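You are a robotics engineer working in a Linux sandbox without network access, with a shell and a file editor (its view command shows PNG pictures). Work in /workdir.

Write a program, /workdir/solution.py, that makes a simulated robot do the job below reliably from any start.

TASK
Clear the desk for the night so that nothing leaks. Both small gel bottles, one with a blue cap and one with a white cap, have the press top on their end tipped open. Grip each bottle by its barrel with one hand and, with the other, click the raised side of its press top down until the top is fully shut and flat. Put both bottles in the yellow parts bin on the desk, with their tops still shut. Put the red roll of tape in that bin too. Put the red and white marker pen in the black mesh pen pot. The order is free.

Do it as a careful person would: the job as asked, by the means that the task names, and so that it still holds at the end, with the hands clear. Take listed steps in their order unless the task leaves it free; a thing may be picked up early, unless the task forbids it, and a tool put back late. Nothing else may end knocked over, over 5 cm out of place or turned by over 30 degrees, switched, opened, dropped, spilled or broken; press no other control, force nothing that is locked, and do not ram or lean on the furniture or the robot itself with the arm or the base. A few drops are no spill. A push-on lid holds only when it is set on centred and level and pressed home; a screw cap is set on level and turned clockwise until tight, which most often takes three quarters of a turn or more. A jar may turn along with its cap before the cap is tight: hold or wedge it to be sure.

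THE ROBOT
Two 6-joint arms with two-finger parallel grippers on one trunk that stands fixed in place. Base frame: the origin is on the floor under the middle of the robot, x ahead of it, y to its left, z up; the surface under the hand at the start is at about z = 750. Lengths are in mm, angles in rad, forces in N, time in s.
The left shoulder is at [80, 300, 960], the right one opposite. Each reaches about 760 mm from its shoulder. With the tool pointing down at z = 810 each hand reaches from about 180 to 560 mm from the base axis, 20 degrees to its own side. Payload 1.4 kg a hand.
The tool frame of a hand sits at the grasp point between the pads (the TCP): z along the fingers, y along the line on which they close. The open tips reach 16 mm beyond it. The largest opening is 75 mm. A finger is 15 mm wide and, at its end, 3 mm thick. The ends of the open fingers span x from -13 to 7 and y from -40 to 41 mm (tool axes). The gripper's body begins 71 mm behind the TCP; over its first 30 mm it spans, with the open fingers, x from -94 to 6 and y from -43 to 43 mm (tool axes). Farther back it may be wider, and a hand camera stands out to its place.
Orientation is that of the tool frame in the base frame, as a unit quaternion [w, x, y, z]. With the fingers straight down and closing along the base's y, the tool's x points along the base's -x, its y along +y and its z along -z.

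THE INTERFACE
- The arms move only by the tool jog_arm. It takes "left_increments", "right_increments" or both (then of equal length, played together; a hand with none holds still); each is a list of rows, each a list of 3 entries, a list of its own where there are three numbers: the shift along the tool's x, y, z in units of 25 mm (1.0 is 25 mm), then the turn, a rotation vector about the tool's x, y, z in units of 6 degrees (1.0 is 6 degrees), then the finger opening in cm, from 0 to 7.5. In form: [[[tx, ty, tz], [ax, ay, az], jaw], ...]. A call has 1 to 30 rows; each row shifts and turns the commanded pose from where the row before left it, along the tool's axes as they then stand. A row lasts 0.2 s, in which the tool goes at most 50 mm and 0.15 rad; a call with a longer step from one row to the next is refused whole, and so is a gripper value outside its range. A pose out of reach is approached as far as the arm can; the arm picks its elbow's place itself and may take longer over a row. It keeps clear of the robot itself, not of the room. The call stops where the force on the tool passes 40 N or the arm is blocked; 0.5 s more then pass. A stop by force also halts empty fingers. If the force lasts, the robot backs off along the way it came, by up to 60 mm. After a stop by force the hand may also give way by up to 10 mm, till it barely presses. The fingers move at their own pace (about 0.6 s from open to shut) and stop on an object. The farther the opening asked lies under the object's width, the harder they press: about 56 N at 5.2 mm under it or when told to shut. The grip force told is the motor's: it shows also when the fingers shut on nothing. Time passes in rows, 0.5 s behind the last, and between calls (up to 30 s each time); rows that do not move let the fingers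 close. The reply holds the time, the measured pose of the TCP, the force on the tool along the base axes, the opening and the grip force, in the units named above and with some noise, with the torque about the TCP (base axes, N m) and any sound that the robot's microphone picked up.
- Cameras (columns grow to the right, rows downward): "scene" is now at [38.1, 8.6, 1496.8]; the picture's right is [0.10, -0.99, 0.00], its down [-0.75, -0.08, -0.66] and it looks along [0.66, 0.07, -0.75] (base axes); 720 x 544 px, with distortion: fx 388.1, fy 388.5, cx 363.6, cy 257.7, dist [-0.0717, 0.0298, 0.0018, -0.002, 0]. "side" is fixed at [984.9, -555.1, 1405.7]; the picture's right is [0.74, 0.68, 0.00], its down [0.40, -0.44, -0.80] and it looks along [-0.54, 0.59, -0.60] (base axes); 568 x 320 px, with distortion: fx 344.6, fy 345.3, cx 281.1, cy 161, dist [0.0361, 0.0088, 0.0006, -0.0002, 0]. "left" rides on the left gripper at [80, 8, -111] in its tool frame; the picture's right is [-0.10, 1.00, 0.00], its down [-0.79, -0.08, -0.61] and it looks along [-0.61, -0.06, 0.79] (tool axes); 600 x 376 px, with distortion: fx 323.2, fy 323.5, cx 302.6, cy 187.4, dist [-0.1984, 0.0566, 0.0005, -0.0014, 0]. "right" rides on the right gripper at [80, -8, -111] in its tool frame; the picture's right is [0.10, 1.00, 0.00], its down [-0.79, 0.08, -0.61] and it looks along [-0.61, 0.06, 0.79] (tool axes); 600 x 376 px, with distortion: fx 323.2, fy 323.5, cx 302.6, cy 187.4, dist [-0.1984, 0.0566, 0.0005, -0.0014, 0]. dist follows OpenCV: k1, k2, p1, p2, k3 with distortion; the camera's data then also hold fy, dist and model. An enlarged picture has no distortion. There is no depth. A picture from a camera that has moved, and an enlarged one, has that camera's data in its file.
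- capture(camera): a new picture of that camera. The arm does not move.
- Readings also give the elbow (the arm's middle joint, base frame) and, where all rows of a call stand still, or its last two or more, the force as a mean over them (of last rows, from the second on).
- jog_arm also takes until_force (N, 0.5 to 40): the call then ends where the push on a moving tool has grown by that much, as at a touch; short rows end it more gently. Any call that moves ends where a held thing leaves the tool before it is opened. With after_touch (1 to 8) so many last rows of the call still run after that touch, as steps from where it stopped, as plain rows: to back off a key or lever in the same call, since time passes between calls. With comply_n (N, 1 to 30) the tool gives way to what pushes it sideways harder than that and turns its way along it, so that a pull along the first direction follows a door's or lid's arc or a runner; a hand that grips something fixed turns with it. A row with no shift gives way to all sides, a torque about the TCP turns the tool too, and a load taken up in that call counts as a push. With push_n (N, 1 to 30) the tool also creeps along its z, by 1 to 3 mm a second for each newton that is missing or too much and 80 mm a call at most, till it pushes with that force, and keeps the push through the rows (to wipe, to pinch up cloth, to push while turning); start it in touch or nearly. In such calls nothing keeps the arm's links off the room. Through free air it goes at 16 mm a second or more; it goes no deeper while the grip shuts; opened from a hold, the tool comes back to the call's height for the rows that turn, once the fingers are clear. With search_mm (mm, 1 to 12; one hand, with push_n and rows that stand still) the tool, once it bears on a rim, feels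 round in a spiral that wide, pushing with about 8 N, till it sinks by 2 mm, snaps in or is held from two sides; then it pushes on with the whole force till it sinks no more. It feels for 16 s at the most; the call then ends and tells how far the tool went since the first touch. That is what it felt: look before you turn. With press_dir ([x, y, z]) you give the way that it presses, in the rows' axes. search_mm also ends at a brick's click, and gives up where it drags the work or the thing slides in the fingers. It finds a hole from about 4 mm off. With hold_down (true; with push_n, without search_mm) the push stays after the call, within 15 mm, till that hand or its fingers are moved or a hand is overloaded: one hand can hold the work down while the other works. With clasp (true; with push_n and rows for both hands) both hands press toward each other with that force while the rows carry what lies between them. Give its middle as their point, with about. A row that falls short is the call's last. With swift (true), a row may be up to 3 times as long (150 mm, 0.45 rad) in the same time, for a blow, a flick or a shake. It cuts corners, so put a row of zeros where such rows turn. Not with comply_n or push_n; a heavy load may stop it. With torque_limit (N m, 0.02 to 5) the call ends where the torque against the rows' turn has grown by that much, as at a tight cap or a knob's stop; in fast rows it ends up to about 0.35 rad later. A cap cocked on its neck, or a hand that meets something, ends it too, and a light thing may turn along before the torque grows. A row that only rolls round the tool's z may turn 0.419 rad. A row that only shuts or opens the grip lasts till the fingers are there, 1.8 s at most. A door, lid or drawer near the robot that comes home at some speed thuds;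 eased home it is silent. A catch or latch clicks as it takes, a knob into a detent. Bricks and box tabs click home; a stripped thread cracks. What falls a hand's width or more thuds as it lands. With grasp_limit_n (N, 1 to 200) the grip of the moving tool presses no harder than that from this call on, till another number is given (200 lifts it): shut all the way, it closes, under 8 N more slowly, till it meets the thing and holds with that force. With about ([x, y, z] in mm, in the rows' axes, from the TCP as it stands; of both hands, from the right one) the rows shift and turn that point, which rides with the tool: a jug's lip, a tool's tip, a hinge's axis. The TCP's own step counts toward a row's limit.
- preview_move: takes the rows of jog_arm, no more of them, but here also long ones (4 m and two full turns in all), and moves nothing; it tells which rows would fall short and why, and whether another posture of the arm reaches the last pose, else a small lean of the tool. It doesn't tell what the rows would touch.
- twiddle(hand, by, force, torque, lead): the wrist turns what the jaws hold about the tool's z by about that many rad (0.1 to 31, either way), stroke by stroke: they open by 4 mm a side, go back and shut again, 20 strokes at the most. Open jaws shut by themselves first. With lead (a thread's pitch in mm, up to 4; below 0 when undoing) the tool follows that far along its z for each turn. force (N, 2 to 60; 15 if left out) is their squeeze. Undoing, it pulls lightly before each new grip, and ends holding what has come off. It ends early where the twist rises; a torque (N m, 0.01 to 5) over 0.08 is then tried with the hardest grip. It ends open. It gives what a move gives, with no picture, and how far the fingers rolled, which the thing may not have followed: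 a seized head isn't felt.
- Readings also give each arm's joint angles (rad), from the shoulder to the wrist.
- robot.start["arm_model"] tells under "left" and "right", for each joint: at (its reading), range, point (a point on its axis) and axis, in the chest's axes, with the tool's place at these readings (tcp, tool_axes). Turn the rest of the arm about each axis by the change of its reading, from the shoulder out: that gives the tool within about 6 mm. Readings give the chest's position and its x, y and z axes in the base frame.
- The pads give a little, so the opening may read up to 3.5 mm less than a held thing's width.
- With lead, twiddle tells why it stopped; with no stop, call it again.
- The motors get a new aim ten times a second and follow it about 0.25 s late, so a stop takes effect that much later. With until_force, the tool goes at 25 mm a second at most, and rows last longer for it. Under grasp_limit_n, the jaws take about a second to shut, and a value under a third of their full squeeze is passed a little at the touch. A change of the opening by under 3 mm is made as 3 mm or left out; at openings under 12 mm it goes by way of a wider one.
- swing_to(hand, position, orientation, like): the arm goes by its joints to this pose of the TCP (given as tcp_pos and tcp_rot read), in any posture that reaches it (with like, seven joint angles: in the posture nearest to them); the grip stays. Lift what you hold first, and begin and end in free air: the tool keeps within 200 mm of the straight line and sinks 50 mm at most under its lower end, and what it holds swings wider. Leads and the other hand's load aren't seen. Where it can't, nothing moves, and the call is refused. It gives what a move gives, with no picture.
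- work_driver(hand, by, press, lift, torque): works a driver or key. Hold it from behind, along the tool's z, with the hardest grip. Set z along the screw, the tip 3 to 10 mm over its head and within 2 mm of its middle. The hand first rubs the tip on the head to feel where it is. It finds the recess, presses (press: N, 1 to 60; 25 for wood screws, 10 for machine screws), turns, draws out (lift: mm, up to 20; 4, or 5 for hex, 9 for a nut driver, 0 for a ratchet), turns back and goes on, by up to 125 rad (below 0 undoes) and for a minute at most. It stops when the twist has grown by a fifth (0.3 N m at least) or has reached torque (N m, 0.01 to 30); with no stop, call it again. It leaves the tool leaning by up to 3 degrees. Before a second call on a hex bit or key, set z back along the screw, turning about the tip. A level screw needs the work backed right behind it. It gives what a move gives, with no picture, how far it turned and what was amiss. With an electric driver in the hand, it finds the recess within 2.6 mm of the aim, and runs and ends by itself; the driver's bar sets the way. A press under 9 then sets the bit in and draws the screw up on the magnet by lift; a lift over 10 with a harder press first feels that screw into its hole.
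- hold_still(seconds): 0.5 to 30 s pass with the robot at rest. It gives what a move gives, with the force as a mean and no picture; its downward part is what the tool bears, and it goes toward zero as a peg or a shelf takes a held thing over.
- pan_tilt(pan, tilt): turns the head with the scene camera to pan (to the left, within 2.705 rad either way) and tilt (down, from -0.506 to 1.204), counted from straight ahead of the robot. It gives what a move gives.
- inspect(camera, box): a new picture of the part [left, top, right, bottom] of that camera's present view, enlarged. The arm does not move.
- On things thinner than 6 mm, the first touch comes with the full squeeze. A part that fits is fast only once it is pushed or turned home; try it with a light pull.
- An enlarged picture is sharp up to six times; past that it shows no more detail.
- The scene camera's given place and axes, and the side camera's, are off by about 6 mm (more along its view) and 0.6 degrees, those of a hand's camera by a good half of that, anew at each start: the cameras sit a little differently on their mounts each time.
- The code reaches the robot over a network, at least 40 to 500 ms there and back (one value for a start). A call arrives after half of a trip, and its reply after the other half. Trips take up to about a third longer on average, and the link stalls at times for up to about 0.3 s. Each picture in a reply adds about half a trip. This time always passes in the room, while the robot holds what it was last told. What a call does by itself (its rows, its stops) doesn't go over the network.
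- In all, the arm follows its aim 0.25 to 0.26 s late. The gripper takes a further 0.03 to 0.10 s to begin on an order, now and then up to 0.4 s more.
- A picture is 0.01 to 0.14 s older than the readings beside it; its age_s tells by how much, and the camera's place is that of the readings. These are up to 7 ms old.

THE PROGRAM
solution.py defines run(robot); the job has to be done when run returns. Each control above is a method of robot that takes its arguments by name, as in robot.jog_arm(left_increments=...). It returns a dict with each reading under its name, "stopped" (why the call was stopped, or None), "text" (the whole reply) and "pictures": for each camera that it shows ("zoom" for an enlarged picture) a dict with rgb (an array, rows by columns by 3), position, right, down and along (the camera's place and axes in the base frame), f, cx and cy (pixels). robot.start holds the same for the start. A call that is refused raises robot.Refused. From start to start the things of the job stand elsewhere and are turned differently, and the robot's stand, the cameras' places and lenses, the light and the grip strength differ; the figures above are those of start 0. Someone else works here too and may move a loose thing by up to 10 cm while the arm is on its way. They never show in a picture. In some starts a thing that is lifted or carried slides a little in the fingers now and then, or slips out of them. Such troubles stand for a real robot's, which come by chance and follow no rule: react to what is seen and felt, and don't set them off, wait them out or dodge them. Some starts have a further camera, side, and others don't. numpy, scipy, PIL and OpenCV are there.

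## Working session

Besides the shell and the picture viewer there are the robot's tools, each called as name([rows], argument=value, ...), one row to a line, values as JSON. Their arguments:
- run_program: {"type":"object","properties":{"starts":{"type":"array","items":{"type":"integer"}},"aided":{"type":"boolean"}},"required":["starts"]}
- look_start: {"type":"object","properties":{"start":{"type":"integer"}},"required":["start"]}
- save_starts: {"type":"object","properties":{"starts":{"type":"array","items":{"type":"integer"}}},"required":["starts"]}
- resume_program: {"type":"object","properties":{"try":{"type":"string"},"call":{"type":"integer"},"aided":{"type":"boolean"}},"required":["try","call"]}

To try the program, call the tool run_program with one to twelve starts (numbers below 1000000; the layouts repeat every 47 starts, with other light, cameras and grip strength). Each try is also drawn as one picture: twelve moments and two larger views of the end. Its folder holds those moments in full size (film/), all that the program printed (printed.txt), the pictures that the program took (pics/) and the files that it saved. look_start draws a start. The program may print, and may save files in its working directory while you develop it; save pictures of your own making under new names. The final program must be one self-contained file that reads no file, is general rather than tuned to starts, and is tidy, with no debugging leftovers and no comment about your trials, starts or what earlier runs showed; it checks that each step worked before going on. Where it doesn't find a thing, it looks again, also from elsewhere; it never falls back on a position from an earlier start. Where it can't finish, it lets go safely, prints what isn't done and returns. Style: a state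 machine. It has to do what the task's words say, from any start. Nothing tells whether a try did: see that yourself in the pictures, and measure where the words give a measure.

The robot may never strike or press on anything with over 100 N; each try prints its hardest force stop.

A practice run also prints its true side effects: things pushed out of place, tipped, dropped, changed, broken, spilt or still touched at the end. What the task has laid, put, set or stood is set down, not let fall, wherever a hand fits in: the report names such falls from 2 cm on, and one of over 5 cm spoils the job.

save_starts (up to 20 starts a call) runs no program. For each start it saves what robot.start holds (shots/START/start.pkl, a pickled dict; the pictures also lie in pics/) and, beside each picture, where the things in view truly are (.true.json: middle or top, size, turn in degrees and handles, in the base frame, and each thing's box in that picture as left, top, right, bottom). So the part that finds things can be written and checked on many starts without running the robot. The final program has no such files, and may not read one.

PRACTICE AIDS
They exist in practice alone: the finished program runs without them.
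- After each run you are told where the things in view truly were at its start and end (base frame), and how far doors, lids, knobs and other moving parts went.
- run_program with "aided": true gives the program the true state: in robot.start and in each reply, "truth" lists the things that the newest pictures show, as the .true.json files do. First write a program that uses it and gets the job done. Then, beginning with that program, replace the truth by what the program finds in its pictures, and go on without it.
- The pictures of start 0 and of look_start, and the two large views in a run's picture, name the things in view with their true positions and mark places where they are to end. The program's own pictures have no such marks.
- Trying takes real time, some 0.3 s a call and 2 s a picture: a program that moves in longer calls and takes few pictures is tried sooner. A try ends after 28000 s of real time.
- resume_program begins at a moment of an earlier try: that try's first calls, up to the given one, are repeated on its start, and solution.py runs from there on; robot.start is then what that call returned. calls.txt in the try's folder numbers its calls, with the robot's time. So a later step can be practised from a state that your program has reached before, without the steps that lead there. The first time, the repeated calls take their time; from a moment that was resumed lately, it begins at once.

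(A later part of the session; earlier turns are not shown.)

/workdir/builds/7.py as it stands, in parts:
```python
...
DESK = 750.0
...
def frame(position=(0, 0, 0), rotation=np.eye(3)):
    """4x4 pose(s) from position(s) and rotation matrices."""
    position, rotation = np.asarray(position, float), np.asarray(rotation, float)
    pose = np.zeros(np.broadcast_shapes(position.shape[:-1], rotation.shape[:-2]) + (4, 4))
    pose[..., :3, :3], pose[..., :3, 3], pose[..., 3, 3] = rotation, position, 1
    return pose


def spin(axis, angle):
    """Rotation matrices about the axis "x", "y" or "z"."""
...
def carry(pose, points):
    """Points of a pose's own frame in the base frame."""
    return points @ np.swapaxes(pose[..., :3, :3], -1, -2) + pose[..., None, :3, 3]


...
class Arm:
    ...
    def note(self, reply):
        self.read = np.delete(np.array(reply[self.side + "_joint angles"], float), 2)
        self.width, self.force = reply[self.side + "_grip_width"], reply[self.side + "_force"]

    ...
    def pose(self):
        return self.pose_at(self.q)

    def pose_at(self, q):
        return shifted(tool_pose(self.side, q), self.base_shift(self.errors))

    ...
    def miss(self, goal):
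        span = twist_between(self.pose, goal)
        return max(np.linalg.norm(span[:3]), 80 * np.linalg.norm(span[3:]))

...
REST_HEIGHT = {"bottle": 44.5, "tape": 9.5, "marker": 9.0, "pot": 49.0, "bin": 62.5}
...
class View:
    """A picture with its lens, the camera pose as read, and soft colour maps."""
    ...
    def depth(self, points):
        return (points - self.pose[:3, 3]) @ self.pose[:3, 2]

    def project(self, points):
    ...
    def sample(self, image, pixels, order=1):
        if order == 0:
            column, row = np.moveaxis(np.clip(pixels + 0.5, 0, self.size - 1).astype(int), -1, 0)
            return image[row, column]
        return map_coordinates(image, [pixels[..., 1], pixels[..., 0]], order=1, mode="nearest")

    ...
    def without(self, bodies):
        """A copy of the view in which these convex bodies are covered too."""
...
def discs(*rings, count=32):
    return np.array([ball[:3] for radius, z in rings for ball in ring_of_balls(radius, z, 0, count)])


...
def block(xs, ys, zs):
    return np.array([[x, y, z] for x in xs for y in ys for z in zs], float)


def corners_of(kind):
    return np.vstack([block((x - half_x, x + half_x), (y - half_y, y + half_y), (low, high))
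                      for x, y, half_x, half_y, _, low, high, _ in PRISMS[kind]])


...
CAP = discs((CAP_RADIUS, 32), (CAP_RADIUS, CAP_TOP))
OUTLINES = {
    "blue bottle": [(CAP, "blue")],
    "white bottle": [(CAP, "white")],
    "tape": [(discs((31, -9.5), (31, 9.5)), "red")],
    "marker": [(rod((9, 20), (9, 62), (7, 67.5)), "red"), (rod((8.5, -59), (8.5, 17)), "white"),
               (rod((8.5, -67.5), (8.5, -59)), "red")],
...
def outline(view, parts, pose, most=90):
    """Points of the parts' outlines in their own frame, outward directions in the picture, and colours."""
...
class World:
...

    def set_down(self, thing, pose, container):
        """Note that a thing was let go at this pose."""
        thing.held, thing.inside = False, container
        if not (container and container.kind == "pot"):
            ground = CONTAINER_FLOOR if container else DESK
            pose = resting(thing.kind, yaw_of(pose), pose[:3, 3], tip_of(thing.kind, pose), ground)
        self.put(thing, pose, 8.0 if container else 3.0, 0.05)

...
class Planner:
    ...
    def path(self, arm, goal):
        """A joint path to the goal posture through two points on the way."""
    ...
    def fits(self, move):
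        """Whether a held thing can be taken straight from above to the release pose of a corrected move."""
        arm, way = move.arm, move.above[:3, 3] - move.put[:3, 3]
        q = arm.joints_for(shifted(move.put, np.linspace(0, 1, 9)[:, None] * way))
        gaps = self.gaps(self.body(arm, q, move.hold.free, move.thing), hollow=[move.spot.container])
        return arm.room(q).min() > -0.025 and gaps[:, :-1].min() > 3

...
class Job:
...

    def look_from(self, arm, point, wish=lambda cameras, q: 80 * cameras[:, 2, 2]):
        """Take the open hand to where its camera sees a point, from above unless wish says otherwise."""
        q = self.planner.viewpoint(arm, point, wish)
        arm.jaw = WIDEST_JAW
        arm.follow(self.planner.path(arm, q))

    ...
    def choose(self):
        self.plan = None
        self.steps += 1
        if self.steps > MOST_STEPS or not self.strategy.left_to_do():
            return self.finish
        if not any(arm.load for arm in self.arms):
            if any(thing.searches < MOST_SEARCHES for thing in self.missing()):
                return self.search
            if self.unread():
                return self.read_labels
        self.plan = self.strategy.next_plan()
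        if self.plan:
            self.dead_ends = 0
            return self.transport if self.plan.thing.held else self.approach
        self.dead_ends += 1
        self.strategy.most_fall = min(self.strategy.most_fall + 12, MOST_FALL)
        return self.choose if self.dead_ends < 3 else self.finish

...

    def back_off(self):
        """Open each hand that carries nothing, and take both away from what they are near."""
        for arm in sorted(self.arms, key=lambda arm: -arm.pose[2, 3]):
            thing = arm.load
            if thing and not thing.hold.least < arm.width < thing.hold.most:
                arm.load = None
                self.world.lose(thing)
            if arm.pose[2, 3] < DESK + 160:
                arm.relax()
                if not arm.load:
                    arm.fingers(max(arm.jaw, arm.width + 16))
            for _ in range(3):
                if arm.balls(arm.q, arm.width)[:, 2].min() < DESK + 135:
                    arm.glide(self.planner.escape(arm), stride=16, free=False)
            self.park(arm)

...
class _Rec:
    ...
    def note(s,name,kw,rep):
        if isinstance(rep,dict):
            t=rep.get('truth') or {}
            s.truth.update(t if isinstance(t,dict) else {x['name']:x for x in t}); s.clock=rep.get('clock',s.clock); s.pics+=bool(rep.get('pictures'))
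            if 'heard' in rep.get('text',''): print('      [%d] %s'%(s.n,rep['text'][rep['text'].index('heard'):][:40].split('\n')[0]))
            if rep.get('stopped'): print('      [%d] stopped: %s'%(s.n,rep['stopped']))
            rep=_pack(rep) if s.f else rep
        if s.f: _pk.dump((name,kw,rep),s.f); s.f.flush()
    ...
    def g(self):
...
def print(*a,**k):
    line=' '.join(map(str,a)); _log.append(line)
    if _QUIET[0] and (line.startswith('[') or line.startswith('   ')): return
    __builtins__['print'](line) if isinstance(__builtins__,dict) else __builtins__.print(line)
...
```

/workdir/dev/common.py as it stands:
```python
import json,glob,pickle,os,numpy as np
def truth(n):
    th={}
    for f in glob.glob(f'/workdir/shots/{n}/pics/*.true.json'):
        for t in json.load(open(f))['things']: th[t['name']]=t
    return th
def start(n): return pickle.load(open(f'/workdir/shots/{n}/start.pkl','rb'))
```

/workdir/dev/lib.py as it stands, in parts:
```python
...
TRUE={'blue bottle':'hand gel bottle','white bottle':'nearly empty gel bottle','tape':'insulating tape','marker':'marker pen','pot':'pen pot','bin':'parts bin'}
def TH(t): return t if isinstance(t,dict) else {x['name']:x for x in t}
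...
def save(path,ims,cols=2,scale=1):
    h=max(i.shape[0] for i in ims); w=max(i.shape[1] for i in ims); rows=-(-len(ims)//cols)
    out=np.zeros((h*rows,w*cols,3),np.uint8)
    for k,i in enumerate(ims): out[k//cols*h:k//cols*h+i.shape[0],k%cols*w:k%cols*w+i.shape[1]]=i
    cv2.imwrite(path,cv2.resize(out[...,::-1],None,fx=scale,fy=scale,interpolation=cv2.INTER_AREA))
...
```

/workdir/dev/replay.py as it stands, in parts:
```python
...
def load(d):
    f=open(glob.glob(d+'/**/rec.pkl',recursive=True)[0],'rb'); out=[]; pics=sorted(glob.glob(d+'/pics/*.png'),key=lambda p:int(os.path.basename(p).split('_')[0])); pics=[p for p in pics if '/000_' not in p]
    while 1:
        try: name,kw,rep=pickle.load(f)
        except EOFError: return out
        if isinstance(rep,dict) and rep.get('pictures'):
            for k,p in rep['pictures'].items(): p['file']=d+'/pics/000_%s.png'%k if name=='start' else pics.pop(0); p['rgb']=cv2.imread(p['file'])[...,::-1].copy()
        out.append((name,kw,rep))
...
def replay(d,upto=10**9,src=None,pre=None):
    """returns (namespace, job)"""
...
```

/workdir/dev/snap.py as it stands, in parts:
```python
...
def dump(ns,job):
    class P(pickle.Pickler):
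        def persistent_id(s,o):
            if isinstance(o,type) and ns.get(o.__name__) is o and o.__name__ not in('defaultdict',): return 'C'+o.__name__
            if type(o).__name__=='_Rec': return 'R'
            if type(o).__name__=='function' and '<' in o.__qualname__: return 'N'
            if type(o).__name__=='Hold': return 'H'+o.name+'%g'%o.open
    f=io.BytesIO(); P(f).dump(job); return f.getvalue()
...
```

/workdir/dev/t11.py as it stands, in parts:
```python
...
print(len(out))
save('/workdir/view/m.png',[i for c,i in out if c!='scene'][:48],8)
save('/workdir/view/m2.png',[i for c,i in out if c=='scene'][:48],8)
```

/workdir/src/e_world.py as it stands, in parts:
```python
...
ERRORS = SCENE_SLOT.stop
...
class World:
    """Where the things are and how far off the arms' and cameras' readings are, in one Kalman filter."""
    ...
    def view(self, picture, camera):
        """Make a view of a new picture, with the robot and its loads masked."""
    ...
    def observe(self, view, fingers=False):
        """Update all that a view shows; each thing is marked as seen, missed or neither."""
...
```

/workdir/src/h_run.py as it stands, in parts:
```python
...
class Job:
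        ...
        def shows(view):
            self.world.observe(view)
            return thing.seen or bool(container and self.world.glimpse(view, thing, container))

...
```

```bash
cd /workdir; cat src/c_shapes.py
```

```text
# ------------------------------------------------------ shapes and clearance

BOTTLE_HALF_HEIGHT, CAP_TOP, CAP_RADIUS = 44.5, 57.0, 11.5
FINGER_PROFILE = ((16, -5, 3), (8, -12, 4.5), (0, -18, 6.5), (-10, -25, 10), (-20, -34, 14),
                  (-33, -55, 25), (-46, -94, 36), (-58, -94, 36))


def hand_balls(side, jaw):
    """The hand as balls (x, y, z, radius) in the tool frame."""
    balls = []
    for z, edge, thick in FINGER_PROFILE:
        for s in (1, -1):
            if z > -15:
                balls += [(x, s * (jaw / 2 + thick), z, 0) for x in np.linspace(7, edge, 2 + (z < 5))]
                balls += [(x, s * jaw / 2, z, 0) for x in (7, edge)]
            else:
                r = thick / 2
                balls += [(x, s * (jaw / 2 + r), z, r) for x in np.linspace(10 - r, edge + r - 3, 4)]
    balls += [(x, y, -70, 15) for x in np.linspace(-82, -6, 5) for y in (-33, -11, 11, 33)]
    balls += [(-44, 0, z, 33) for z in (-100, -125, -150)]
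    balls += [(x, 8 * SIDE[side], -116, 9) for x in range(-4, 70, 12)] + [(86, 8 * SIDE[side], -116, 20)]
    return np.array(balls, float)


def moved_balls(pose, balls):
    points = carry(pose, balls[:, :3])
    return np.concatenate([points, np.broadcast_to(balls[:, 3:], points.shape[:-1] + (1,))], -1)


def arm_balls(side, q, jaw):
    """The whole arm as balls in the base frame."""
    pose, joints = skeleton(side, q)
    top, elbow, wrist, pivot, motor = np.moveaxis(joints, -2, 0)
    centres = [top + (elbow - top) * t for t in (0, 0.25, 0.5, 0.75, 1)]
    centres += [elbow + (wrist - elbow) * t for t in (0.2, 0.4, 0.6, 0.8, 1)] + [pivot, motor]
    centres = np.stack(centres, -2)
    radii = np.broadcast_to(np.array([50.0] * 5 + [42.0] * 5 + [40.0, 38.0])[:, None], centres.shape[:-1] + (1,))
    return np.concatenate([moved_balls(pose, hand_balls(side, jaw)), np.concatenate([centres, radii], -1)], -2)


def gap_between(balls, others):
    """Least distance from each set of balls to the matching set of others."""
    a, b = balls[..., :3] - others[..., :1, :3], others[..., :3] - others[..., :1, :3]
    square = (a * a).sum(-1)[..., None] + (b * b).sum(-1)[..., None, :] - 2 * a @ np.swapaxes(b, -1, -2)
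    return (np.sqrt(np.maximum(square, 0)) - balls[..., 3:] - others[..., None, :, 3]).min((-1, -2))


def prism_distance(points, prism):
    """Signed distance to an upright prism with rounded corners, hollow if it has a wall."""
    x, y, half_x, half_y, corner, low, high, wall = prism
    dx, dy = np.abs(points[:, 0] - x) - half_x + corner, np.abs(points[:, 1] - y) - half_y + corner
    flat = np.hypot(np.maximum(dx, 0), np.maximum(dy, 0)) + np.minimum(np.maximum(dx, dy), 0) - corner
    if wall:
        flat = np.abs(flat + wall / 2) - wall / 2
    tall = np.maximum(low - points[:, 2], points[:, 2] - high)
    return np.hypot(np.maximum(flat, 0), np.maximum(tall, 0)) + np.minimum(np.maximum(flat, tall), 0)


def ring_of_balls(radius, z, size, count):
    return [(radius * math.cos(a), radius * math.sin(a), z, size) for a in np.arange(count) * 2 * np.pi / count]


TRUNK = [(-100, 0, 270, 440, 0, 0, 858, 0), (60, 300, 56, 56, 56, 0, 1000, 0), (60, -300, 56, 56, 56, 0, 1000, 0)]
PRISMS = {
    "bottle": [(0, 0, 19, 12.5, 10, -44.5, 31, 0), (0, 0, 11.5, 11.5, 11.5, 31, 60, 0)],
    "tape": [(0, 0, 31, 31, 31, -9.5, 9.5, 15)],
    "marker": [(0, 0, 67.5, 9.5, 4, -9, 10, 0)],
    "pot": [(0, 0, 40, 40, 40, -49, 49, 3)],
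    "bin": [(71.5, 0, 3.5, 117.5, 0, -62.5, 62.5, 0), (-71.5, 0, 3.5, 117.5, 0, -62.5, 62.5, 0),
            (0, 114.5, 75, 3, 0, -62.5, 62.5, 0), (0, 110, 75, 7.5, 0, 52, 62.5, 0),
            (0, -114.5, 75, 3, 0, -62.5, 5, 0)],
}
SOLIDS = {**PRISMS, "pot": [(0, 0, 40, 40, 40, -49, 49, 0)], "bin": [(0, 0, 75, 117.5, 0, -62.5, 62.5, 0)]}
BALLS = {kind: np.array(balls, float) for kind, balls in {
    "bottle": [(x, 0, z, 12.5) for x in (-7, 7) for z in (-32, -15, 2, 19)] + [(0, 0, 46, 12)],
    "tape": ring_of_balls(22, 0, 9.5, 14),
    "marker": [(x, 0, 0, 9) for x in np.linspace(-58.5, 58.5, 12)],
    "pot": ring_of_balls(25, -34, 15, 8) + ring_of_balls(25, 34, 15, 8),
    "bin": [(x, y, z, 12) for z in (-50.5, 0, 50.5) for x in np.linspace(-64, 64, 7)
            for y in np.linspace(-107, 107, 11) if abs(x) > 63 or abs(y) > 106],
}.items()}
REST_HEIGHT = {"bottle": 44.5, "tape": 9.5, "marker": 9.0, "pot": 49.0, "bin": 62.5}
LYING_HEIGHT = 12.5
CONTAINER_FLOOR = DESK + 4.0
CLUTTER_HEIGHT = 55.0
MAP_CORNER, MAP_CELL, MAP_CELLS = np.array([100.0, -600.0]), 4.0, (240, 320)
ROOMY = 30.0


def trunk_gap(balls):
    """Clearance of each ball of a flat list from the robot's base plate and the columns on it."""
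    gap = np.full(len(balls), ROOMY)
    near = np.flatnonzero(balls[:, 0] - balls[:, 3] < 220)
    gap[near] = np.min([prism_distance(balls[near], prism) for prism in TRUNK], 0) - balls[near, 3]
    return np.where(balls[:, 3] < 45, gap, ROOMY)


def map_cells(points):
    cells = np.rint((points[..., :2] - MAP_CORNER) / MAP_CELL).astype(int)
    return np.clip(cells[..., 0], 0, MAP_CELLS[0] - 1), np.clip(cells[..., 1], 0, MAP_CELLS[1] - 1)


def map_points():
    return np.concatenate([MAP_CORNER + MAP_CELL * np.moveaxis(np.indices(MAP_CELLS), 0, -1),
                           np.full(MAP_CELLS + (1,), DESK)], -1)


def map_distance(cells):
    """For each marked cell of a map, the distance to the nearest unmarked one."""
    return np.minimum(cv2.distanceTransform(cells, cv2.DIST_L2, 5), 1000) * MAP_CELL


def distance_to(prisms, pose, balls):
    """Distance of each ball of a flat list to a thing; exact up to ROOMY."""
    reach = max(math.hypot(abs(p[0]) + p[2], abs(p[1]) + p[3], max(-p[5], p[6])) for p in prisms)
    offset = balls[:, :3] - pose[:3, 3]
    near = np.flatnonzero(np.einsum("ij,ij->i", offset, offset) < (reach + ROOMY + balls[:, 3]) ** 2)
    local = offset[near] @ pose[:3, :3]
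    distance = np.full(len(balls), ROOMY)
    distance[near] = np.min([prism_distance(local, p) for p in prisms], 0) - balls[near, 3]
    return distance
```

```bash
cd /workdir; cat > dev/posed2.py <<'EOF'
# posed pictures from recorded aided runs: things at their true poses, arm errors fitted. -> dev/posed/RUN.pkl
exec(open('/workdir/dev/lib.py').read())
from replay import load
class R: pass
def tpose(x,kind):
    if x.get('tilt',0)>3: return None
    if abs(x['centre'][2]-DESK-REST_HEIGHT[kind])>1.5: return None
    return frame(x['centre'][:2]+[DESK+REST_HEIGHT[kind]],spin('z',rad(x['yaw'])))
def run(d):
    L=load(d); r=R(); r.start=L[0][2]; w=World(r); out=[]
    for rnd in (0,1):
        tr={}; out=[]
        for a in w.arms.values(): a.note(r.start)
        for i,(name,kw,rep) in enumerate(L):
            if not isinstance(rep,dict): continue
            if 'left_tcp_pos' in rep:
                for a in w.arms.values(): a.note(rep)
            now=TH(rep.get('truth') or {}); tr.update(now)
            for k,p in (rep.get('pictures') or {}).items():
                cam=kw.get('camera',k)
                if cam=='side' or (i==0 and cam=='scene'): continue
                if rnd==0 and i>130: continue
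                for n,t in w.things.items():
                    t.pose=tpose(now[TRUE[n]],t.kind) if TRUE[n] in now and not (rnd==0 and n=='blue bottle') else None
                w.covariance[ERRORS:]=0; w.covariance[:,ERRORS:]=0; w.covariance[ERRORS:,ERRORS:]=np.diag([.2,.2,1e-4]*6)
                poses={n:t.pose for n,t in w.things.items()}
                v=w.view(p,cam); fits,used=w.observe(v,fingers=cam!='scene' and w.arms[cam].width>70 and name!='inspect')
                if rnd: out.append(dict(run=d,call=i,cam=cam,pic={**p,'rgb':None},pose=v.pose,open=np.packbits(v.open>.5),poses=poses,truth=now,
                    q={t.name:(f.quality,f.share,f.blended,t in used) for t,f in fits.items()},errors=w.errors.copy(),
                    joints={s:(a.read,a.width) for s,a in w.arms.items()}))
    print(d,len(out),*[np.degrees(a.offsets) for a in w.arms.values()],flush=True)
    pickle.dump(out,open('/workdir/dev/posed/%s.pkl'%os.path.basename(d),'wb'))
os.makedirs('/workdir/dev/posed',exist_ok=True)
for d in sys.argv[1:]: run(d)
EOF
export OMP_NUM_THREADS=1; time python3 dev/posed2.py runs/028_start13 runs/028_start9 runs/028_start10 runs/028_start11 runs/028_start33 runs/028_start41 runs/022_start6 runs/022_start7 runs/022_start8 runs/021_start4 runs/018_start1 runs/018_start12
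```

```text
runs/028_start13 78 [-0.1 -0.3 -0.9 -2.7 -5.   0.7] [-0.4  0.6 -0.5 -3.6 -0.5 -5.4]
runs/028_start9 62 [ 0.3  0.1  0.7 -0.   1.1  2.1] [ 0.2  0.3  0.1  0.4  1.5 -3.8]
runs/028_start10 53 [ 0.2  0.5 -0.1  1.5  0.7  1.4] [ 0.6  0.6 -0.9 -0.6  2.  -4. ]
runs/028_start11 52 [-0.2  0.1 -0.3 -2.2 -0.  -0.2] [-0.   0.7  0.  -2.3 -0.4 -3.6]
runs/028_start33 67 [ 0.2 -0.   0.6 -0.5  0.7 -2.4] [ 0.5  0.3  0.3 -0.3  1.1  0.9]
runs/028_start41 53 [-0.3  0.6 -1.3  4.4 -1.  -0.1] [ 0.5  0.5  0.   0.8  0.5 -1.4]
runs/022_start6 151 [ 0.7  0.1 -0.3  2.6  1.4 -0.1] [-0.2  0.4  0.3 -1.6 -1.7  0.7]
runs/022_start7 49 [ 0.2  0.1 -0.5  5.3  0.2 -2.9] [ 0.1  0.5 -0.5 -1.4 -0.3 -1.7]
runs/022_start8 71 [ 0.6 -0.5 -0.1 -2.1  2.8  0.6] [ 0.1  0.2  0.3 -1.1  1.4  1. ]
runs/021_start4 75 [ 0.4 -0.2  0.6  0.6  0.5 -1.1] [ 0.3  0.2  1.1 -1.   1.  -1.6]
runs/018_start1 59 [-0.6  0.5 -0.1 -0.9 -3.   1.5] [-0.1  0.8 -0.1  4.5 -0.5 -0.7]
runs/018_start12 63 [-0.3  0.3 -0.7  1.2  0.   4.2] [-0.6  0.2  0.2  0.  -2.  -1.3]
real	5m21.927s
user	4m58.550s
sys	0m5.791s
```

```bash
cd /workdir; cat > dev/pz.py <<'EOF'
exec(open('/workdir/dev/lib.py').read())
def posed(pat='*'):
    for f in sorted(glob.glob('/workdir/dev/posed/%s.pkl'%pat)):
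        for e in pickle.load(open(f,'rb')): yield e
def mkview(e):
    p=dict(e['pic']); p['rgb']=cv2.imread('/workdir/'+p['file'])[...,::-1].copy()
    v=View(p,e['cam'],e['joints'][e['cam']][0] if e['cam']!='scene' else None); v.pose=e['pose']; v.open=np.unpackbits(e['open'])[:v.open.size].reshape(v.open.shape).astype(np.float32); return v
def mask(v,pts,shrink=0):
    m=1-v.without([pts]).open/np.maximum(v.open,1e-6); m=((m>.5)&(v.open>.5)).astype(np.uint8)
    return (cv2.erode(m,np.ones((2*shrink+1,)*2)) if shrink>0 else cv2.dilate(m,np.ones((1-2*shrink,)*2)) if shrink else m)>0
EOF
cat > dev/c1.py <<'EOF'
exec(open('/workdir/dev/pz.py').read())
from collections import defaultdict
S=[]; 
BAR=discs((12,-40),(12,28))*[1.5,1,1]
for e in posed():
    v=mkview(e); rgb=np.stack(v.channels,-1); wood=np.array([np.average(c,weights=v.colours['wood']+1e-6) for c in v.channels])
    for n in ('blue bottle','white bottle'):
        P=e['poses'][n]
        if P is None or v.depth(P[:3,3])<60: continue
        q=e['q'].get(n)
        if not q or q[1]<.8: continue
        cap=mask(v,carry(P,CAP),1); bar=mask(v,carry(P,BAR),1)&~mask(v,carry(P,CAP),-2); ring=mask(v,carry(P,discs((70,-44.5))))&~mask(v,carry(P,corners_of('bottle')),-2)
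        if cap.sum()<20 or bar.sum()<20 or ring.sum()<20: continue
        pick=lambda m: rgb[m][np.random.permutation(m.sum())[:150]]
        S.append(dict(run=e['run'][5:],cam=e['cam'],call=e['call'],name=n,cap=pick(cap),bar=pick(bar),ring=pick(ring),wood=wood,q=q))
pickle.dump(S,open('/workdir/dev/c1.pkl','wb'))
G=defaultdict(list)
for s in S: G[s['run'],s['cam']].append(s)
f=lambda c:'%.2f %.2f %.2f'%(c[1],c[0]/c[1],c[2]/c[1])
for k,ss in G.items():
    line='%-12s %-5s wood %s'%(*k,f(np.median([s['wood'] for s in ss],0)))+' ring '+f(np.median(np.vstack([s['ring'] for s in ss]),0))
    for n in ('blue bottle','white bottle'):
        for part in ('cap','bar'):
            x=[s[part] for s in ss if s['name']==n]
            line+=' | %s%s '%(n[0],part)+(f(np.median(np.vstack(x),0)) if x else '')
    print(line)
EOF
export OMP_NUM_THREADS=1; time python3 dev/c1.py
```

```text
018_start1   left  wood 0.31 1.33 0.67 ring 0.33 1.37 0.62 | bcap 0.13 1.16 1.47 | bbar 0.33 1.04 0.78 | wcap 0.48 1.08 0.95 | wbar 0.29 1.15 0.80
018_start1   scene wood 0.33 1.31 0.72 ring 0.33 1.34 0.66 | bcap 0.20 1.14 1.32 | bbar 0.32 0.99 0.79 | wcap 0.59 1.05 1.00 | wbar 0.28 1.09 0.84
018_start1   right wood 0.33 1.33 0.62 ring 0.35 1.36 0.63 | bcap 0.13 1.32 1.66 | bbar 0.31 1.05 0.77 | wcap 0.58 1.12 0.93 | wbar 0.31 1.18 0.82
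018_start12  scene wood 0.34 1.29 0.70 ring 0.33 1.34 0.63 | bcap 0.21 1.10 1.11 | bbar 0.27 1.00 0.70 | wcap 0.59 1.05 0.97 | wbar 0.31 1.00 0.75
018_start12  left  wood 0.31 1.25 0.73 ring 0.32 1.32 0.65 | bcap 0.12 1.17 1.32 | bbar 0.26 1.01 0.71 | wcap 0.40 1.06 0.96 | wbar 0.27 1.07 0.79
018_start12  right wood 0.37 1.26 0.68 ring 0.37 1.30 0.68 | bcap 0.16 1.06 1.56 | bbar 0.31 1.17 0.77 | wcap 0.62 0.99 1.03 | wbar 0.32 1.05 0.85
021_start4   left  wood 0.33 1.32 0.66 ring 0.35 1.35 0.67 | bcap 0.15 1.11 1.36 | bbar 0.30 1.17 0.77 | wcap 0.47 1.06 0.97 | wbar 0.29 1.14 0.81
021_start4   scene wood 0.35 1.34 0.70 ring 0.35 1.37 0.65 | bcap 0.21 1.13 1.24 | bbar 0.36 1.00 0.79 | wcap 0.58 1.08 0.98 | wbar 0.28 1.16 0.93
021_start4   right wood 0.35 1.23 0.69 ring 0.34 1.28 0.72 | bcap 0.14 1.10 1.85 | bbar 0.46 0.87 0.88 | wcap 0.58 1.01 1.02 | wbar 0.29 1.10 0.91
022_start6   scene wood 0.33 1.40 0.68 ring 0.31 1.45 0.64 | bcap 0.21 1.16 1.16 | bbar 0.28 1.09 0.72 | wcap 0.57 1.12 0.95 | wbar 0.26 1.15 0.74
022_start6   left  wood 0.30 1.28 0.62 ring 0.30 1.31 0.68 | bcap 0.14 1.00 1.61 | bbar 0.27 1.08 0.81 | wcap 0.51 1.00 1.01 | wbar 0.26 1.11 0.81
022_start6   right wood 0.37 1.27 0.61 ring 0.35 1.35 0.65 | bcap 0.16 1.05 1.61 | bbar 0.32 1.00 0.81 | wcap 0.59 1.02 0.99 | wbar 0.29 1.03 0.75
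022_start7   left  wood 0.33 1.26 0.61 ring 0.35 1.33 0.65 | bcap 0.14 1.16 1.52 | bbar 0.33 1.08 0.88 | wcap 0.51 1.08 0.93 | wbar 0.28 1.14 0.76
022_start7   scene wood 0.35 1.27 0.71 ring 0.34 1.31 0.66 | bcap 0.19 1.12 1.17 | bbar 0.29 1.05 0.90 | wcap 0.58 1.02 1.00 | wbar 0.29 1.03 0.82
022_start7   right wood 0.40 1.30 0.70 ring 0.38 1.33 0.67 | bcap 0.17 1.14 1.39 | bbar 0.36 1.07 0.87 | wcap 0.70 1.00 1.02 | wbar 0.38 1.12 0.86
022_start8   scene wood 0.35 1.28 0.74 ring 0.34 1.32 0.70 | bcap 0.18 1.06 1.35 | bbar 0.32 1.08 0.84 | wcap 0.60 1.04 1.02 | wbar 0.29 1.10 0.94
022_start8   left  wood 0.34 1.26 0.70 ring 0.36 1.32 0.68 | bcap 0.13 1.16 1.40 | bbar 0.37 1.04 0.83 | wcap 0.51 1.03 0.99 | wbar 0.34 1.05 0.83
022_start8   right wood 0.29 1.32 0.68 ring 0.29 1.34 0.66 | bcap 0.13 1.13 1.69 | bbar 0.28 1.15 0.77 | wcap 0.52 1.04 0.98 | wbar 0.24 1.14 0.82
028_start10  scene wood 0.36 1.26 0.74 ring 0.34 1.32 0.69 | bcap 0.18 1.04 1.36 | bbar 0.36 0.95 0.86 | wcap 0.59 1.03 0.99 | wbar 0.28 1.09 0.95
028_start10  left  wood 0.37 1.24 0.73 ring 0.39 1.28 0.69 | bcap 0.13 1.12 1.57 | bbar 0.39 1.00 0.78 | wcap 0.51 1.04 0.98 | wbar 0.30 1.10 0.88
028_start10  right wood 0.34 1.32 0.65 ring 0.33 1.36 0.65 | bcap 0.15 1.17 1.38 | bbar 0.32 1.02 0.83 | wcap 0.64 1.06 1.01 | wbar 0.30 1.14 0.74
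028_start11  left  wood 0.40 1.29 0.70 ring 0.41 1.30 0.70 | bcap 0.16 1.11 1.63 | bbar 0.39 1.07 0.84 | wcap 0.61 1.02 1.01 | wbar 0.34 1.11 0.80
028_start11  scene wood 0.38 1.28 0.72 ring 0.37 1.32 0.69 | bcap 0.20 1.02 1.35 | bbar 0.36 0.98 0.79 | wcap 0.65 1.03 0.99 | wbar 0.32 1.07 0.77
028_start11  right wood 0.39 1.25 0.73 ring 0.34 1.34 0.67 | bcap 0.15 1.04 1.52 | bbar 0.31 1.06 0.79 | wcap 0.53 1.04 1.00 | wbar 0.37 1.19 0.77
028_start13  scene wood 0.34 1.30 0.71 ring 0.33 1.35 0.64 | bcap 0.14 1.08 1.54 | bbar 0.33 1.08 0.95 | wcap 0.53 1.06 0.97 | wbar 0.35 1.09 0.92
028_start13  left  wood 0.35 1.14 0.72 ring 0.38 1.13 0.69 | bcap 0.39 1.13 0.71 | bbar 0.39 1.14 0.69 | wcap 0.41 1.08 0.86 | wbar 0.35 1.17 0.64
028_start13  right wood 0.36 1.22 0.74 ring 0.34 1.27 0.67 | bcap 0.12 1.12 1.65 | bbar 0.37 1.01 1.01 | wcap 0.52 1.00 1.00 | wbar 0.41 1.01 1.03
028_start33  left  wood 0.34 1.32 0.66 ring 0.35 1.35 0.68 | bcap 0.13 1.19 1.45 | bbar 0.31 1.12 0.95 | wcap 0.51 1.07 0.99 | wbar 0.30 1.09 0.82
028_start33  scene wood 0.40 1.29 0.73 ring 0.40 1.33 0.67 | bcap 0.19 1.16 1.36 | bbar 0.35 1.10 0.96 | wcap 0.66 1.03 1.01 | wbar 0.33 1.09 0.86
028_start33  right wood 0.34 1.28 0.68 ring 0.34 1.29 0.69 | bcap 0.15 1.06 1.74 | bbar 0.33 1.05 0.85 | wcap 0.57 0.99 1.04 | wbar 0.32 1.07 0.90
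028_start41  scene wood 0.35 1.26 0.73 ring 0.33 1.30 0.66 | bcap 0.21 1.10 1.29 | bbar 0.31 0.96 0.74 | wcap 0.58 1.02 0.99 | wbar 0.32 1.04 0.88
028_start41  left  wood 0.34 1.28 0.67 ring 0.38 1.30 0.70 | bcap 0.15 1.08 1.54 | bbar 0.35 0.98 0.75 | wcap 0.52 1.06 0.97 | wbar 0.33 1.10 0.80
028_start41  right wood 0.35 1.27 0.64 ring 0.32 1.33 0.63 | bcap 0.14 1.15 1.96 | bbar 0.32 1.02 0.81 | wcap 0.56 1.03 1.00 | wbar 0.30 1.14 0.79
028_start9   scene wood 0.33 1.26 0.72 ring 0.33 1.28 0.67 | bcap 0.17 1.00 1.30 | bbar 0.31 1.05 0.70 | wcap 0.54 1.02 0.98 | wbar 0.26 1.06 0.99
028_start9   left  wood 0.38 1.27 0.70 ring 0.40 1.33 0.67 | bcap 0.14 1.11 1.65 | bbar 0.37 1.04 0.76 | wcap 0.53 1.08 0.96 | wbar 0.29 1.09 0.85
028_start9   right wood 0.34 1.27 0.65 ring 0.33 1.30 0.70 | bcap 0.13 1.16 1.96 | bbar 0.39 0.97 0.85 | wcap 0.56 1.02 1.01 | wbar 0.30 1.11 0.80
real	0m56.528s
user	0m47.032s
sys	0m7.313s
```

```bash
cd /workdir; cat > dev/pv.py <<'EOF'
exec(open('/workdir/dev/pz.py').read())
ims=[]
for e in posed(sys.argv[1]):
    if e['cam']!=sys.argv[2] or not int(sys.argv[3])<=e['call']<=int(sys.argv[4]): continue
    v=mkview(e); im=v.rgb.copy()
    for n,P in e['poses'].items():
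        if P is None or v.depth(P[:3,3])<40: continue
        sp,_,c=outline(v,OUTLINES[n],P)
        for a,b in v.project(carry(P,sp)):
            if abs(a)<3000 and abs(b)<3000: cv2.circle(im,(int(a+.5),int(b+.5)),1,(0,255,0) if e['q'].get(n,[0]*4)[3] else (255,0,255),-1)
    cv2.putText(im,str(e['call']),(5,20),0,.7,(0,255,0),2); ims.append(im)
    print(e['call'],{k[:2]:tuple(round(float(x),2) for x in q) for k,q in e['q'].items() if q[1]>.2},e['errors'][:15]*([57.3]*6+[1]*6+[57.3]*3))
save('/workdir/view/m.png',ims,3,float(sys.argv[5]) if len(sys.argv)>5 else .8)
EOF
python3 dev/pv.py 028_start13 left 0 175 0.8
```

```text
0 {'ta': (0.04, 1.0, 0.1, 0.0)} [-0.1 -0.4 -0.9 -2.8 -4.6  0.9  0.2 -0.2  0.6  0.5 -2.6  5.7 -0.2  0.  -0. ]
12 {'bl': (0.0, 1.0, 0.0, 0.0), 'wh': (0.0, 0.62, 0.0, 0.0), 'ta': (0.0, 1.0, 0.09, 0.0), 'ma': (0.0, 0.71, 0.0, 0.0)} [-0.1 -0.4 -0.9 -2.9 -4.6  0.9  0.2 -0.2  0.6  0.6 -2.9  5.7 -0.3  0.  -0. ]
15 {'bl': (0.0, 1.0, 0.0, 0.0), 'wh': (0.5, 1.0, 0.35, 1.0), 'ta': (0.12, 0.93, 0.03, 0.0), 'ma': (0.14, 1.0, 0.14, 0.0), 'po': (0.0, 0.32, 0.92, 0.0), 'bi': (0.0, 0.78, 0.35, 0.0)} [-0.1 -0.3 -0.9 -2.7 -5.   0.7  0.1 -0.3  0.1  0.5 -3.   5.7 -0.3  0.   0. ]
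29 {} [-0.1 -0.3 -0.9 -2.7 -5.   0.7  0.1 -0.3  0.1  0.5 -3.   5.7 -0.3  0.   0. ]
55 {'ta': (0.94, 0.92, 0.0, 0.0), 'bi': (0.31, 0.3, 0.28, 0.0)} [-0.1 -0.3 -0.9 -2.7 -5.   0.7  0.1 -0.3  0.1  0.5 -3.   5.7 -0.3  0.   0. ]
66 {} [-0.1 -0.3 -0.9 -2.7 -5.   0.7  0.1 -0.3  0.1  0.5 -3.   5.7 -0.3  0.   0. ]
76 {'ta': (0.94, 0.87, 0.0, 0.0)} [-0.1 -0.3 -0.9 -2.7 -5.   0.7  0.1 -0.3  0.1  0.5 -3.   5.7 -0.3  0.   0. ]
82 {'wh': (0.0, 0.32, 0.62, 0.0), 'ta': (0.23, 1.0, 0.16, 0.0), 'ma': (0.0, 0.34, 0.0, 0.0), 'po': (0.2, 1.0, 0.02, 0.0), 'bi': (0.0, 0.68, 0.07, 0.0)} [-0.1 -0.3 -0.9 -2.7 -5.   0.7  0.1 -0.3  0.1  0.5 -3.   5.7 -0.3  0.   0. ]
95 {} [-0.1 -0.3 -0.9 -2.7 -5.   0.7  0.1 -0.3  0.1  0.5 -3.   5.7 -0.3  0.   0. ]
125 {} [-0.1 -0.3 -0.9 -2.7 -5.   0.7  0.1 -0.3  0.1  0.5 -3.   5.7 -0.3  0.   0. ]
134 {'bl': (0.0, 1.0, 0.0, 0.0), 'ma': (0.1, 1.0, 0.1, 0.0), 'po': (0.09, 0.55, 0.3, 0.0), 'bi': (0.11, 0.84, 0.59, 0.0)} [-0.1 -0.3 -0.9 -2.7 -5.   0.7  0.1 -0.3  0.1  0.5 -3.   5.7 -0.3  0.   0. ]
146 {} [-0.1 -0.3 -0.9 -2.7 -5.   0.7  0.1 -0.3  0.1  0.5 -3.   5.7 -0.3  0.   0. ]
174 {} [-0.1 -0.3 -0.9 -2.7 -5.   0.7  0.1 -0.3  0.1  0.5 -3.   5.7 -0.3  0.   0. ]
```

View /workdir/view/m.png

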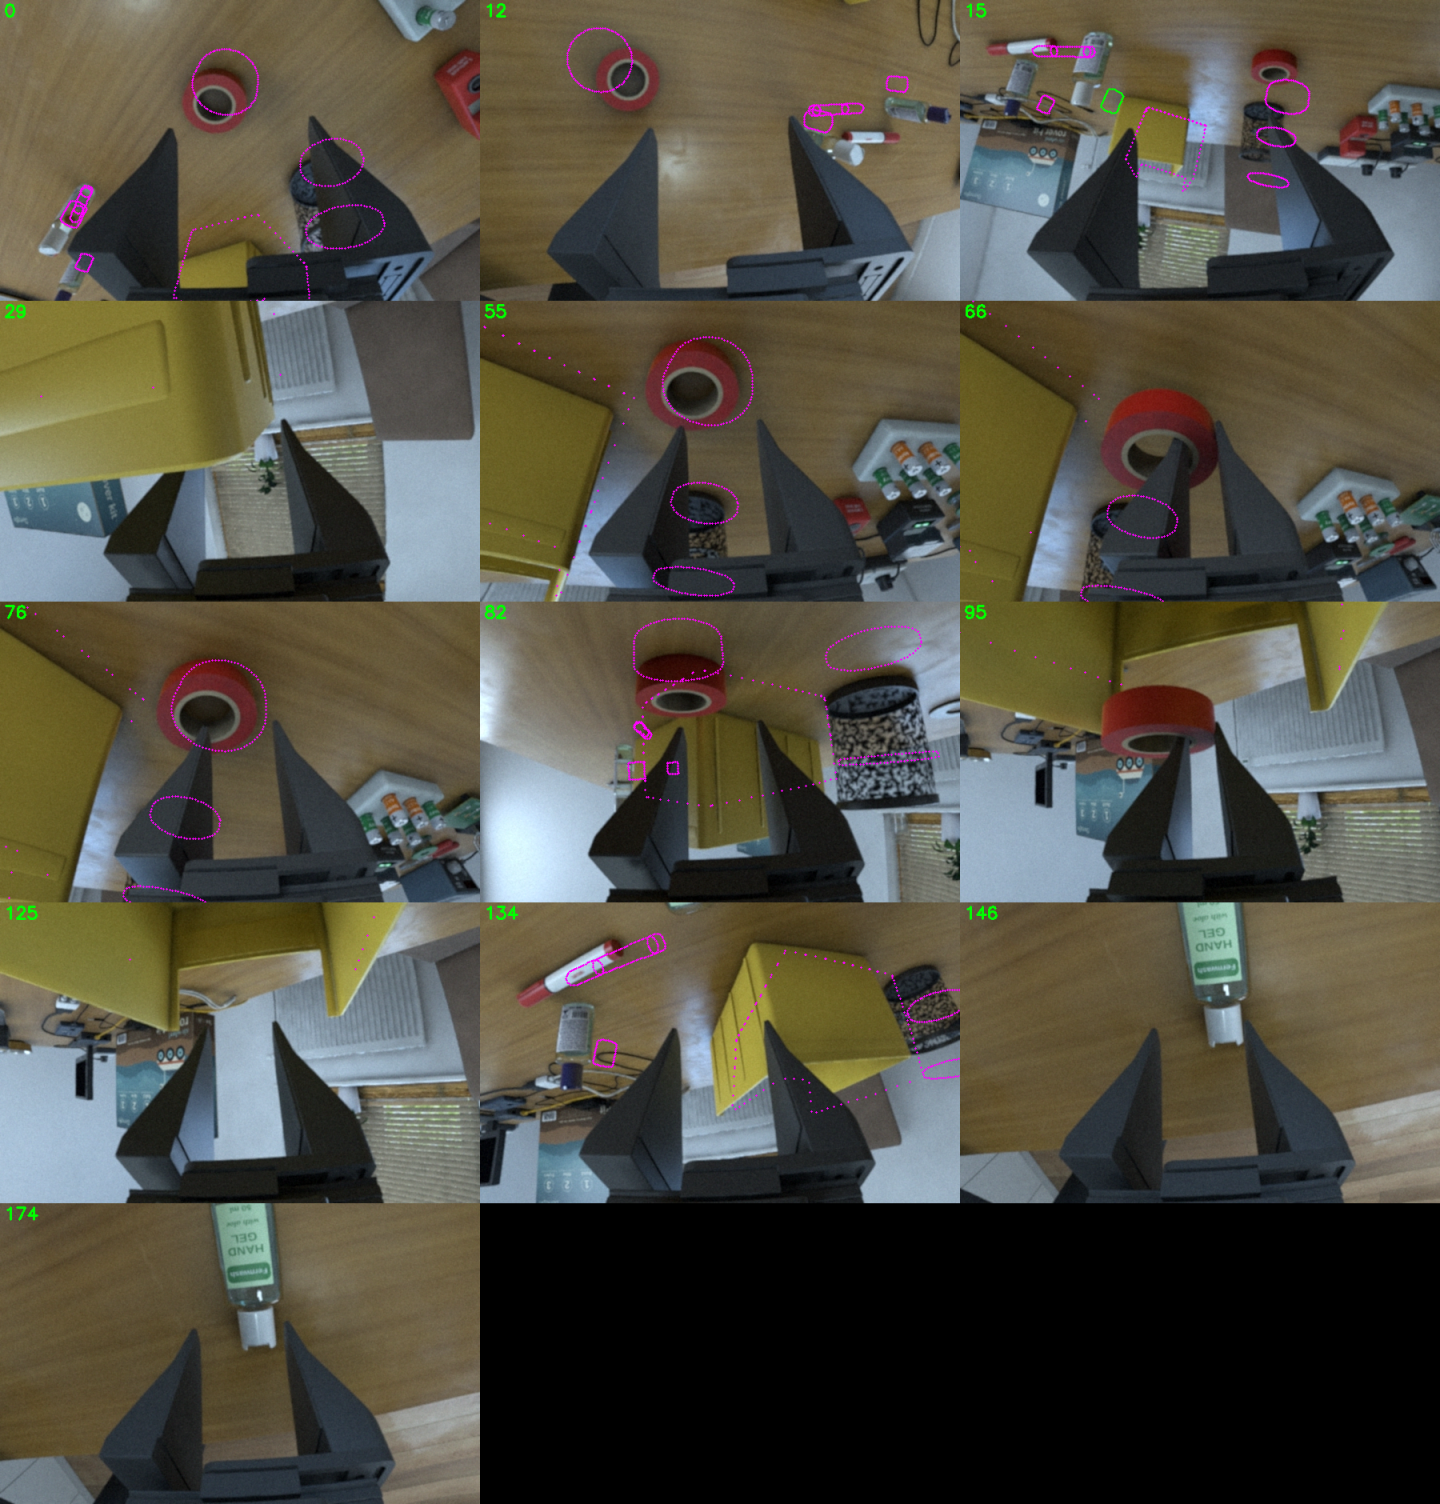

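```bash
cd /workdir
cat > dev/m1.py <<'EOF'
# misses after steps and jogs, from replays
import sys; sys.path.insert(0,'/workdir/dev')
from replay import *
import inspect
out=[]
for d in sys.argv[2:]:
    def pre(ns):
        A=ns['Arm']; st=A.step; jg=A.jog
        def state():
            return [f.function for f in inspect.stack(0) if f.function in ('grip','set_down','slide','press','let_go','back_off','approach','transport','park','look_from')][0:1]
        def step(self,q,free=True):
            st(self,q,free); c=inspect.stack(0)[1].function
            out.append((d,ns['job'].robot.n,c,state(),free,self.pose[:3,3]-self.pose_at(q)[:3,3],self.miss(self.pose_at(q)),self.force))
        def jog(self,aims):
            jg(self,aims); out.append((d,ns['job'].robot.n,'jog',state(),None,self.pose[:3,3]-self.pose_at(inspect.stack(0)[1].frame.f_locals.get('path',[aims[-1]+self.offsets])[-1])[:3,3],0,self.force))
        A.step=step; A.jog=jog; ns['print']=lambda *a,**k:None
    replay(d,10**9,sys.argv[1],pre)
    pickle.dump(out,open('/workdir/dev/m1.pkl','wb'))
EOF
export OMP_NUM_THREADS=1; (nohup python3 dev/m1.py builds/7.py runs/028_start9 runs/028_start10 runs/028_start11 runs/028_start33 runs/028_start41 runs/028_start13 > /tmp/m1.out 2>&1 &); tail -16 dev/dry3.txt; grep -n "def \|^[A-Z_]* = " src/a_kin.py; sed -n 1,30p src/a_kin.py
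```

```text
25 biL~24(128) taL>76 blL.33 blL.71 whL.75 whR!48 whL>20 blL!45 blL>46 biL~31(1) maL>35  52s
26 taL>89 whR.50 whR!28 whL>17 blR.70 blR!26 blL>27 maR>24  36s
27 taL>56 whL.76 whL!51 whL>34 blR.81 blR!54 blL>36 maR>25  41s
28 biL~38(109) taL>101 whL.77 whL!39 whL>16 blR.110 blR!66 blL>37 biL~47(1) maR>25  73s
29 taL>75 whR!47 whL>44 blR.73 blR!28 blL.130 blL>76 maL>32  37s
30 biL~37(155) taL>73 whL.115 whL!76 whL>15 blR.62 blL.103 blL!73 blL>58 biL~40(0) maL>33  69s
31 biL~10(53) taL>56 whL.45 whR!27 whL>21 blR.65 blR!27 blL>47 biL~21(1) maL>44  63s
32 biL~37(113) taL>78 blL.77 blR!48 blL>28 whR.65 whL!130 whL>28 biL~41(0) maL>35  64s
33 biL~123(221) taL>45 whL.75 whL!50 whL>30 blR.82 blR!44 blL>49 biL~137(1) maL>33  58s
34 taR>71 whL.55 whL!33 whR>51 blR.57 blR!35 blR>43 maR>26  42s
35 taR>64 whR.48 whR!26 whR>31 blR.89 blR!25 blL>36 maR>24  48s
36 taL>81 whR!67 whL>37 blR.74 blR!27 biL~10(58) blL>41 biL~14(0) maL>38  98s
37 taL.126 taR>60 whL.46 whL!28 whR>33 blR.59 blR!34 blR>62 maR>36  45s
38 biL~10(68) taL>79 whR.53 whR!24 whL>25 blR.60 blR!24 blL>33 biL~21(0) maR.81 maL>30  74s
39 biL~65(138) taL>47 whL.64 whR!32 whL>19 blR.83 blL!37 blL>54 biL~100(0) maL>39  61s
40 taL>92 whR.50 whR!26 whL>25 blR.69 blR!26 blL>27 maL>33  40s
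15:DESK = 750.0
16:UP = np.array([0.0, 0.0, 1.0])
25:def unit(v):
30:def wrap(angle):
34:def frame(position=(0, 0, 0), rotation=np.eye(3)):
42:def spin(axis, angle):
53:def pointing(heading, pitch, roll=0.0):
58:def inverse(pose):
63:def carry(pose, points):
68:def shifted(pose, shift):
72:def nudged(pose, twist):
77:def twist_between(a, b):
81:def distance_from(point, poses):
85:def yaw_of(pose):
91:SIDE = {"left": 1.0, "right": -1.0}
93:JOINT_STOPS = np.array([[-1.7, 1.7], [-1.5, 2.03], [0.38, 3.0],
95:JOINT_RANGE = JOINT_STOPS + np.outer([0.05, 0.05, 0.09, 0.04, 0.05, 0.05], [1, -1])
98:def shoulder(side):
102:def joints_for(side, pose):
123:def skeleton(side, q):
129:    def way(angle):
144:def tool_pose(side, q):
148:def jacobian(side, q):
153:def joint_room(q):
import copy
import math
from collections import defaultdict, namedtuple
from contextlib import contextmanager, suppress
from itertools import combinations

import cv2
import numpy as np
from scipy.linalg import block_diag
from scipy.ndimage import map_coordinates
from scipy.spatial import cKDTree
from scipy.spatial.distance import cdist
from scipy.spatial.transform import Rotation

DESK = 750.0
UP = np.array([0.0, 0.0, 1.0])


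class Trouble(Exception):
    """A step did not work out; the state machine decides what to do next."""


# ---------------------------------------------------------------- geometry

def unit(v):
    v = np.asarray(v, float)
    return v / (np.linalg.norm(v, axis=-1, keepdims=True) + 1e-12)


def wrap(angle):
```

```bash
cd /workdir; cat > dev/c2.py <<'EOF'
exec(open('/workdir/dev/lib.py').read())
from common import truth,start
G=block(np.arange(380,760,12),np.arange(-60,330,12),[DESK]); np.set_printoptions(precision=2)
out={'scene':[],'left':[]}
for n in sorted(int(x) for x in os.listdir('/workdir/shots')):
    s=start(n)
    for cam in out:
        v=View(s['pictures'][cam],cam); px=v.project(G); ok=v.shows(px)&(v.depth(G)>50)
        c=np.stack([v.sample(ch,px[ok]) for ch in v.channels],1); r,g,b=c.T
        good=(r>g)&(g>1.15*b)&(g>.15)&(r<1.8*g)&(b>.45*g)
        if good.sum()>20: out[cam].append([n,good.sum(),np.median(g[good]),np.median((r/g)[good]),np.median((b/g)[good])])
for cam,o in out.items():
    o=np.array(o); print(cam,len(o),o.mean(0),o.std(0)); print(np.sort(o[:,2])); print(np.sort(o[:,3])); print(np.sort(o[:,4])); print(o[o[:,0]==13])
EOF
python3 dev/c2.py
```

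```text
scene 52 [ 27.19 845.77   0.33   1.31   0.67] [19.53 83.07  0.03  0.04  0.02]
[0.26 0.28 0.3  0.3  0.3  0.3  0.31 0.31 0.31 0.31 0.32 0.32 0.32 0.32 0.32 0.32 0.32 0.32 0.32 0.32 0.32 0.32 0.33 0.33 0.33 0.33 0.33 0.33 0.33 0.33 0.33 0.33 0.33 0.34 0.34 0.34 0.34 0.34 0.35 0.35 0.35 0.35 0.36
 0.36 0.36 0.36 0.36 0.37 0.37 0.38 0.38 0.41]
[1.21 1.22 1.26 1.27 1.27 1.27 1.28 1.28 1.28 1.29 1.29 1.29 1.29 1.29 1.29 1.29 1.3  1.3  1.3  1.3  1.3  1.3  1.3  1.31 1.32 1.32 1.32 1.32 1.32 1.32 1.32 1.32 1.32 1.33 1.33 1.33 1.33 1.33 1.34 1.34 1.34 1.34 1.34
 1.35 1.35 1.36 1.36 1.37 1.37 1.37 1.38 1.45]
[0.62 0.63 0.64 0.65 0.65 0.65 0.65 0.65 0.65 0.65 0.66 0.66 0.66 0.66 0.66 0.67 0.67 0.67 0.67 0.67 0.67 0.67 0.67 0.67 0.67 0.67 0.68 0.68 0.68 0.68 0.68 0.68 0.68 0.68 0.68 0.68 0.68 0.68 0.68 0.69 0.69 0.69 0.7
 0.7  0.7  0.7  0.7  0.71 0.71 0.71 0.71 0.73]
[[ 13.   900.     0.33   1.32   0.67]]
left 52 [ 27.19 579.5    0.36   1.31   0.67] [19.53 55.03  0.03  0.05  0.02]
[0.29 0.3  0.3  0.31 0.31 0.31 0.32 0.32 0.32 0.32 0.33 0.33 0.33 0.33 0.34 0.34 0.34 0.34 0.34 0.34 0.35 0.35 0.35 0.35 0.35 0.35 0.36 0.36 0.36 0.36 0.36 0.36 0.37 0.37 0.37 0.37 0.37 0.37 0.38 0.38 0.38 0.38 0.38
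 0.38 0.38 0.39 0.39 0.4  0.42 0.43 0.44 0.45]
[1.13 1.17 1.2  1.26 1.26 1.27 1.27 1.28 1.28 1.29 1.29 1.29 1.29 1.29 1.3  1.3  1.3  1.3  1.3  1.31 1.31 1.31 1.31 1.31 1.31 1.32 1.32 1.32 1.32 1.32 1.32 1.32 1.32 1.32 1.33 1.33 1.33 1.33 1.33 1.34 1.34 1.35 1.35
 1.35 1.35 1.36 1.36 1.37 1.37 1.37 1.39 1.4 ]
[0.63 0.63 0.64 0.65 0.65 0.65 0.65 0.66 0.66 0.66 0.66 0.66 0.66 0.66 0.66 0.66 0.66 0.66 0.66 0.66 0.66 0.66 0.67 0.67 0.67 0.67 0.67 0.67 0.67 0.67 0.67 0.67 0.67 0.67 0.67 0.68 0.68 0.68 0.68 0.68 0.68 0.68 0.68
 0.68 0.68 0.69 0.69 0.69 0.69 0.7  0.7  0.72]
[[ 13.   672.     0.4    1.13   0.72]]
```

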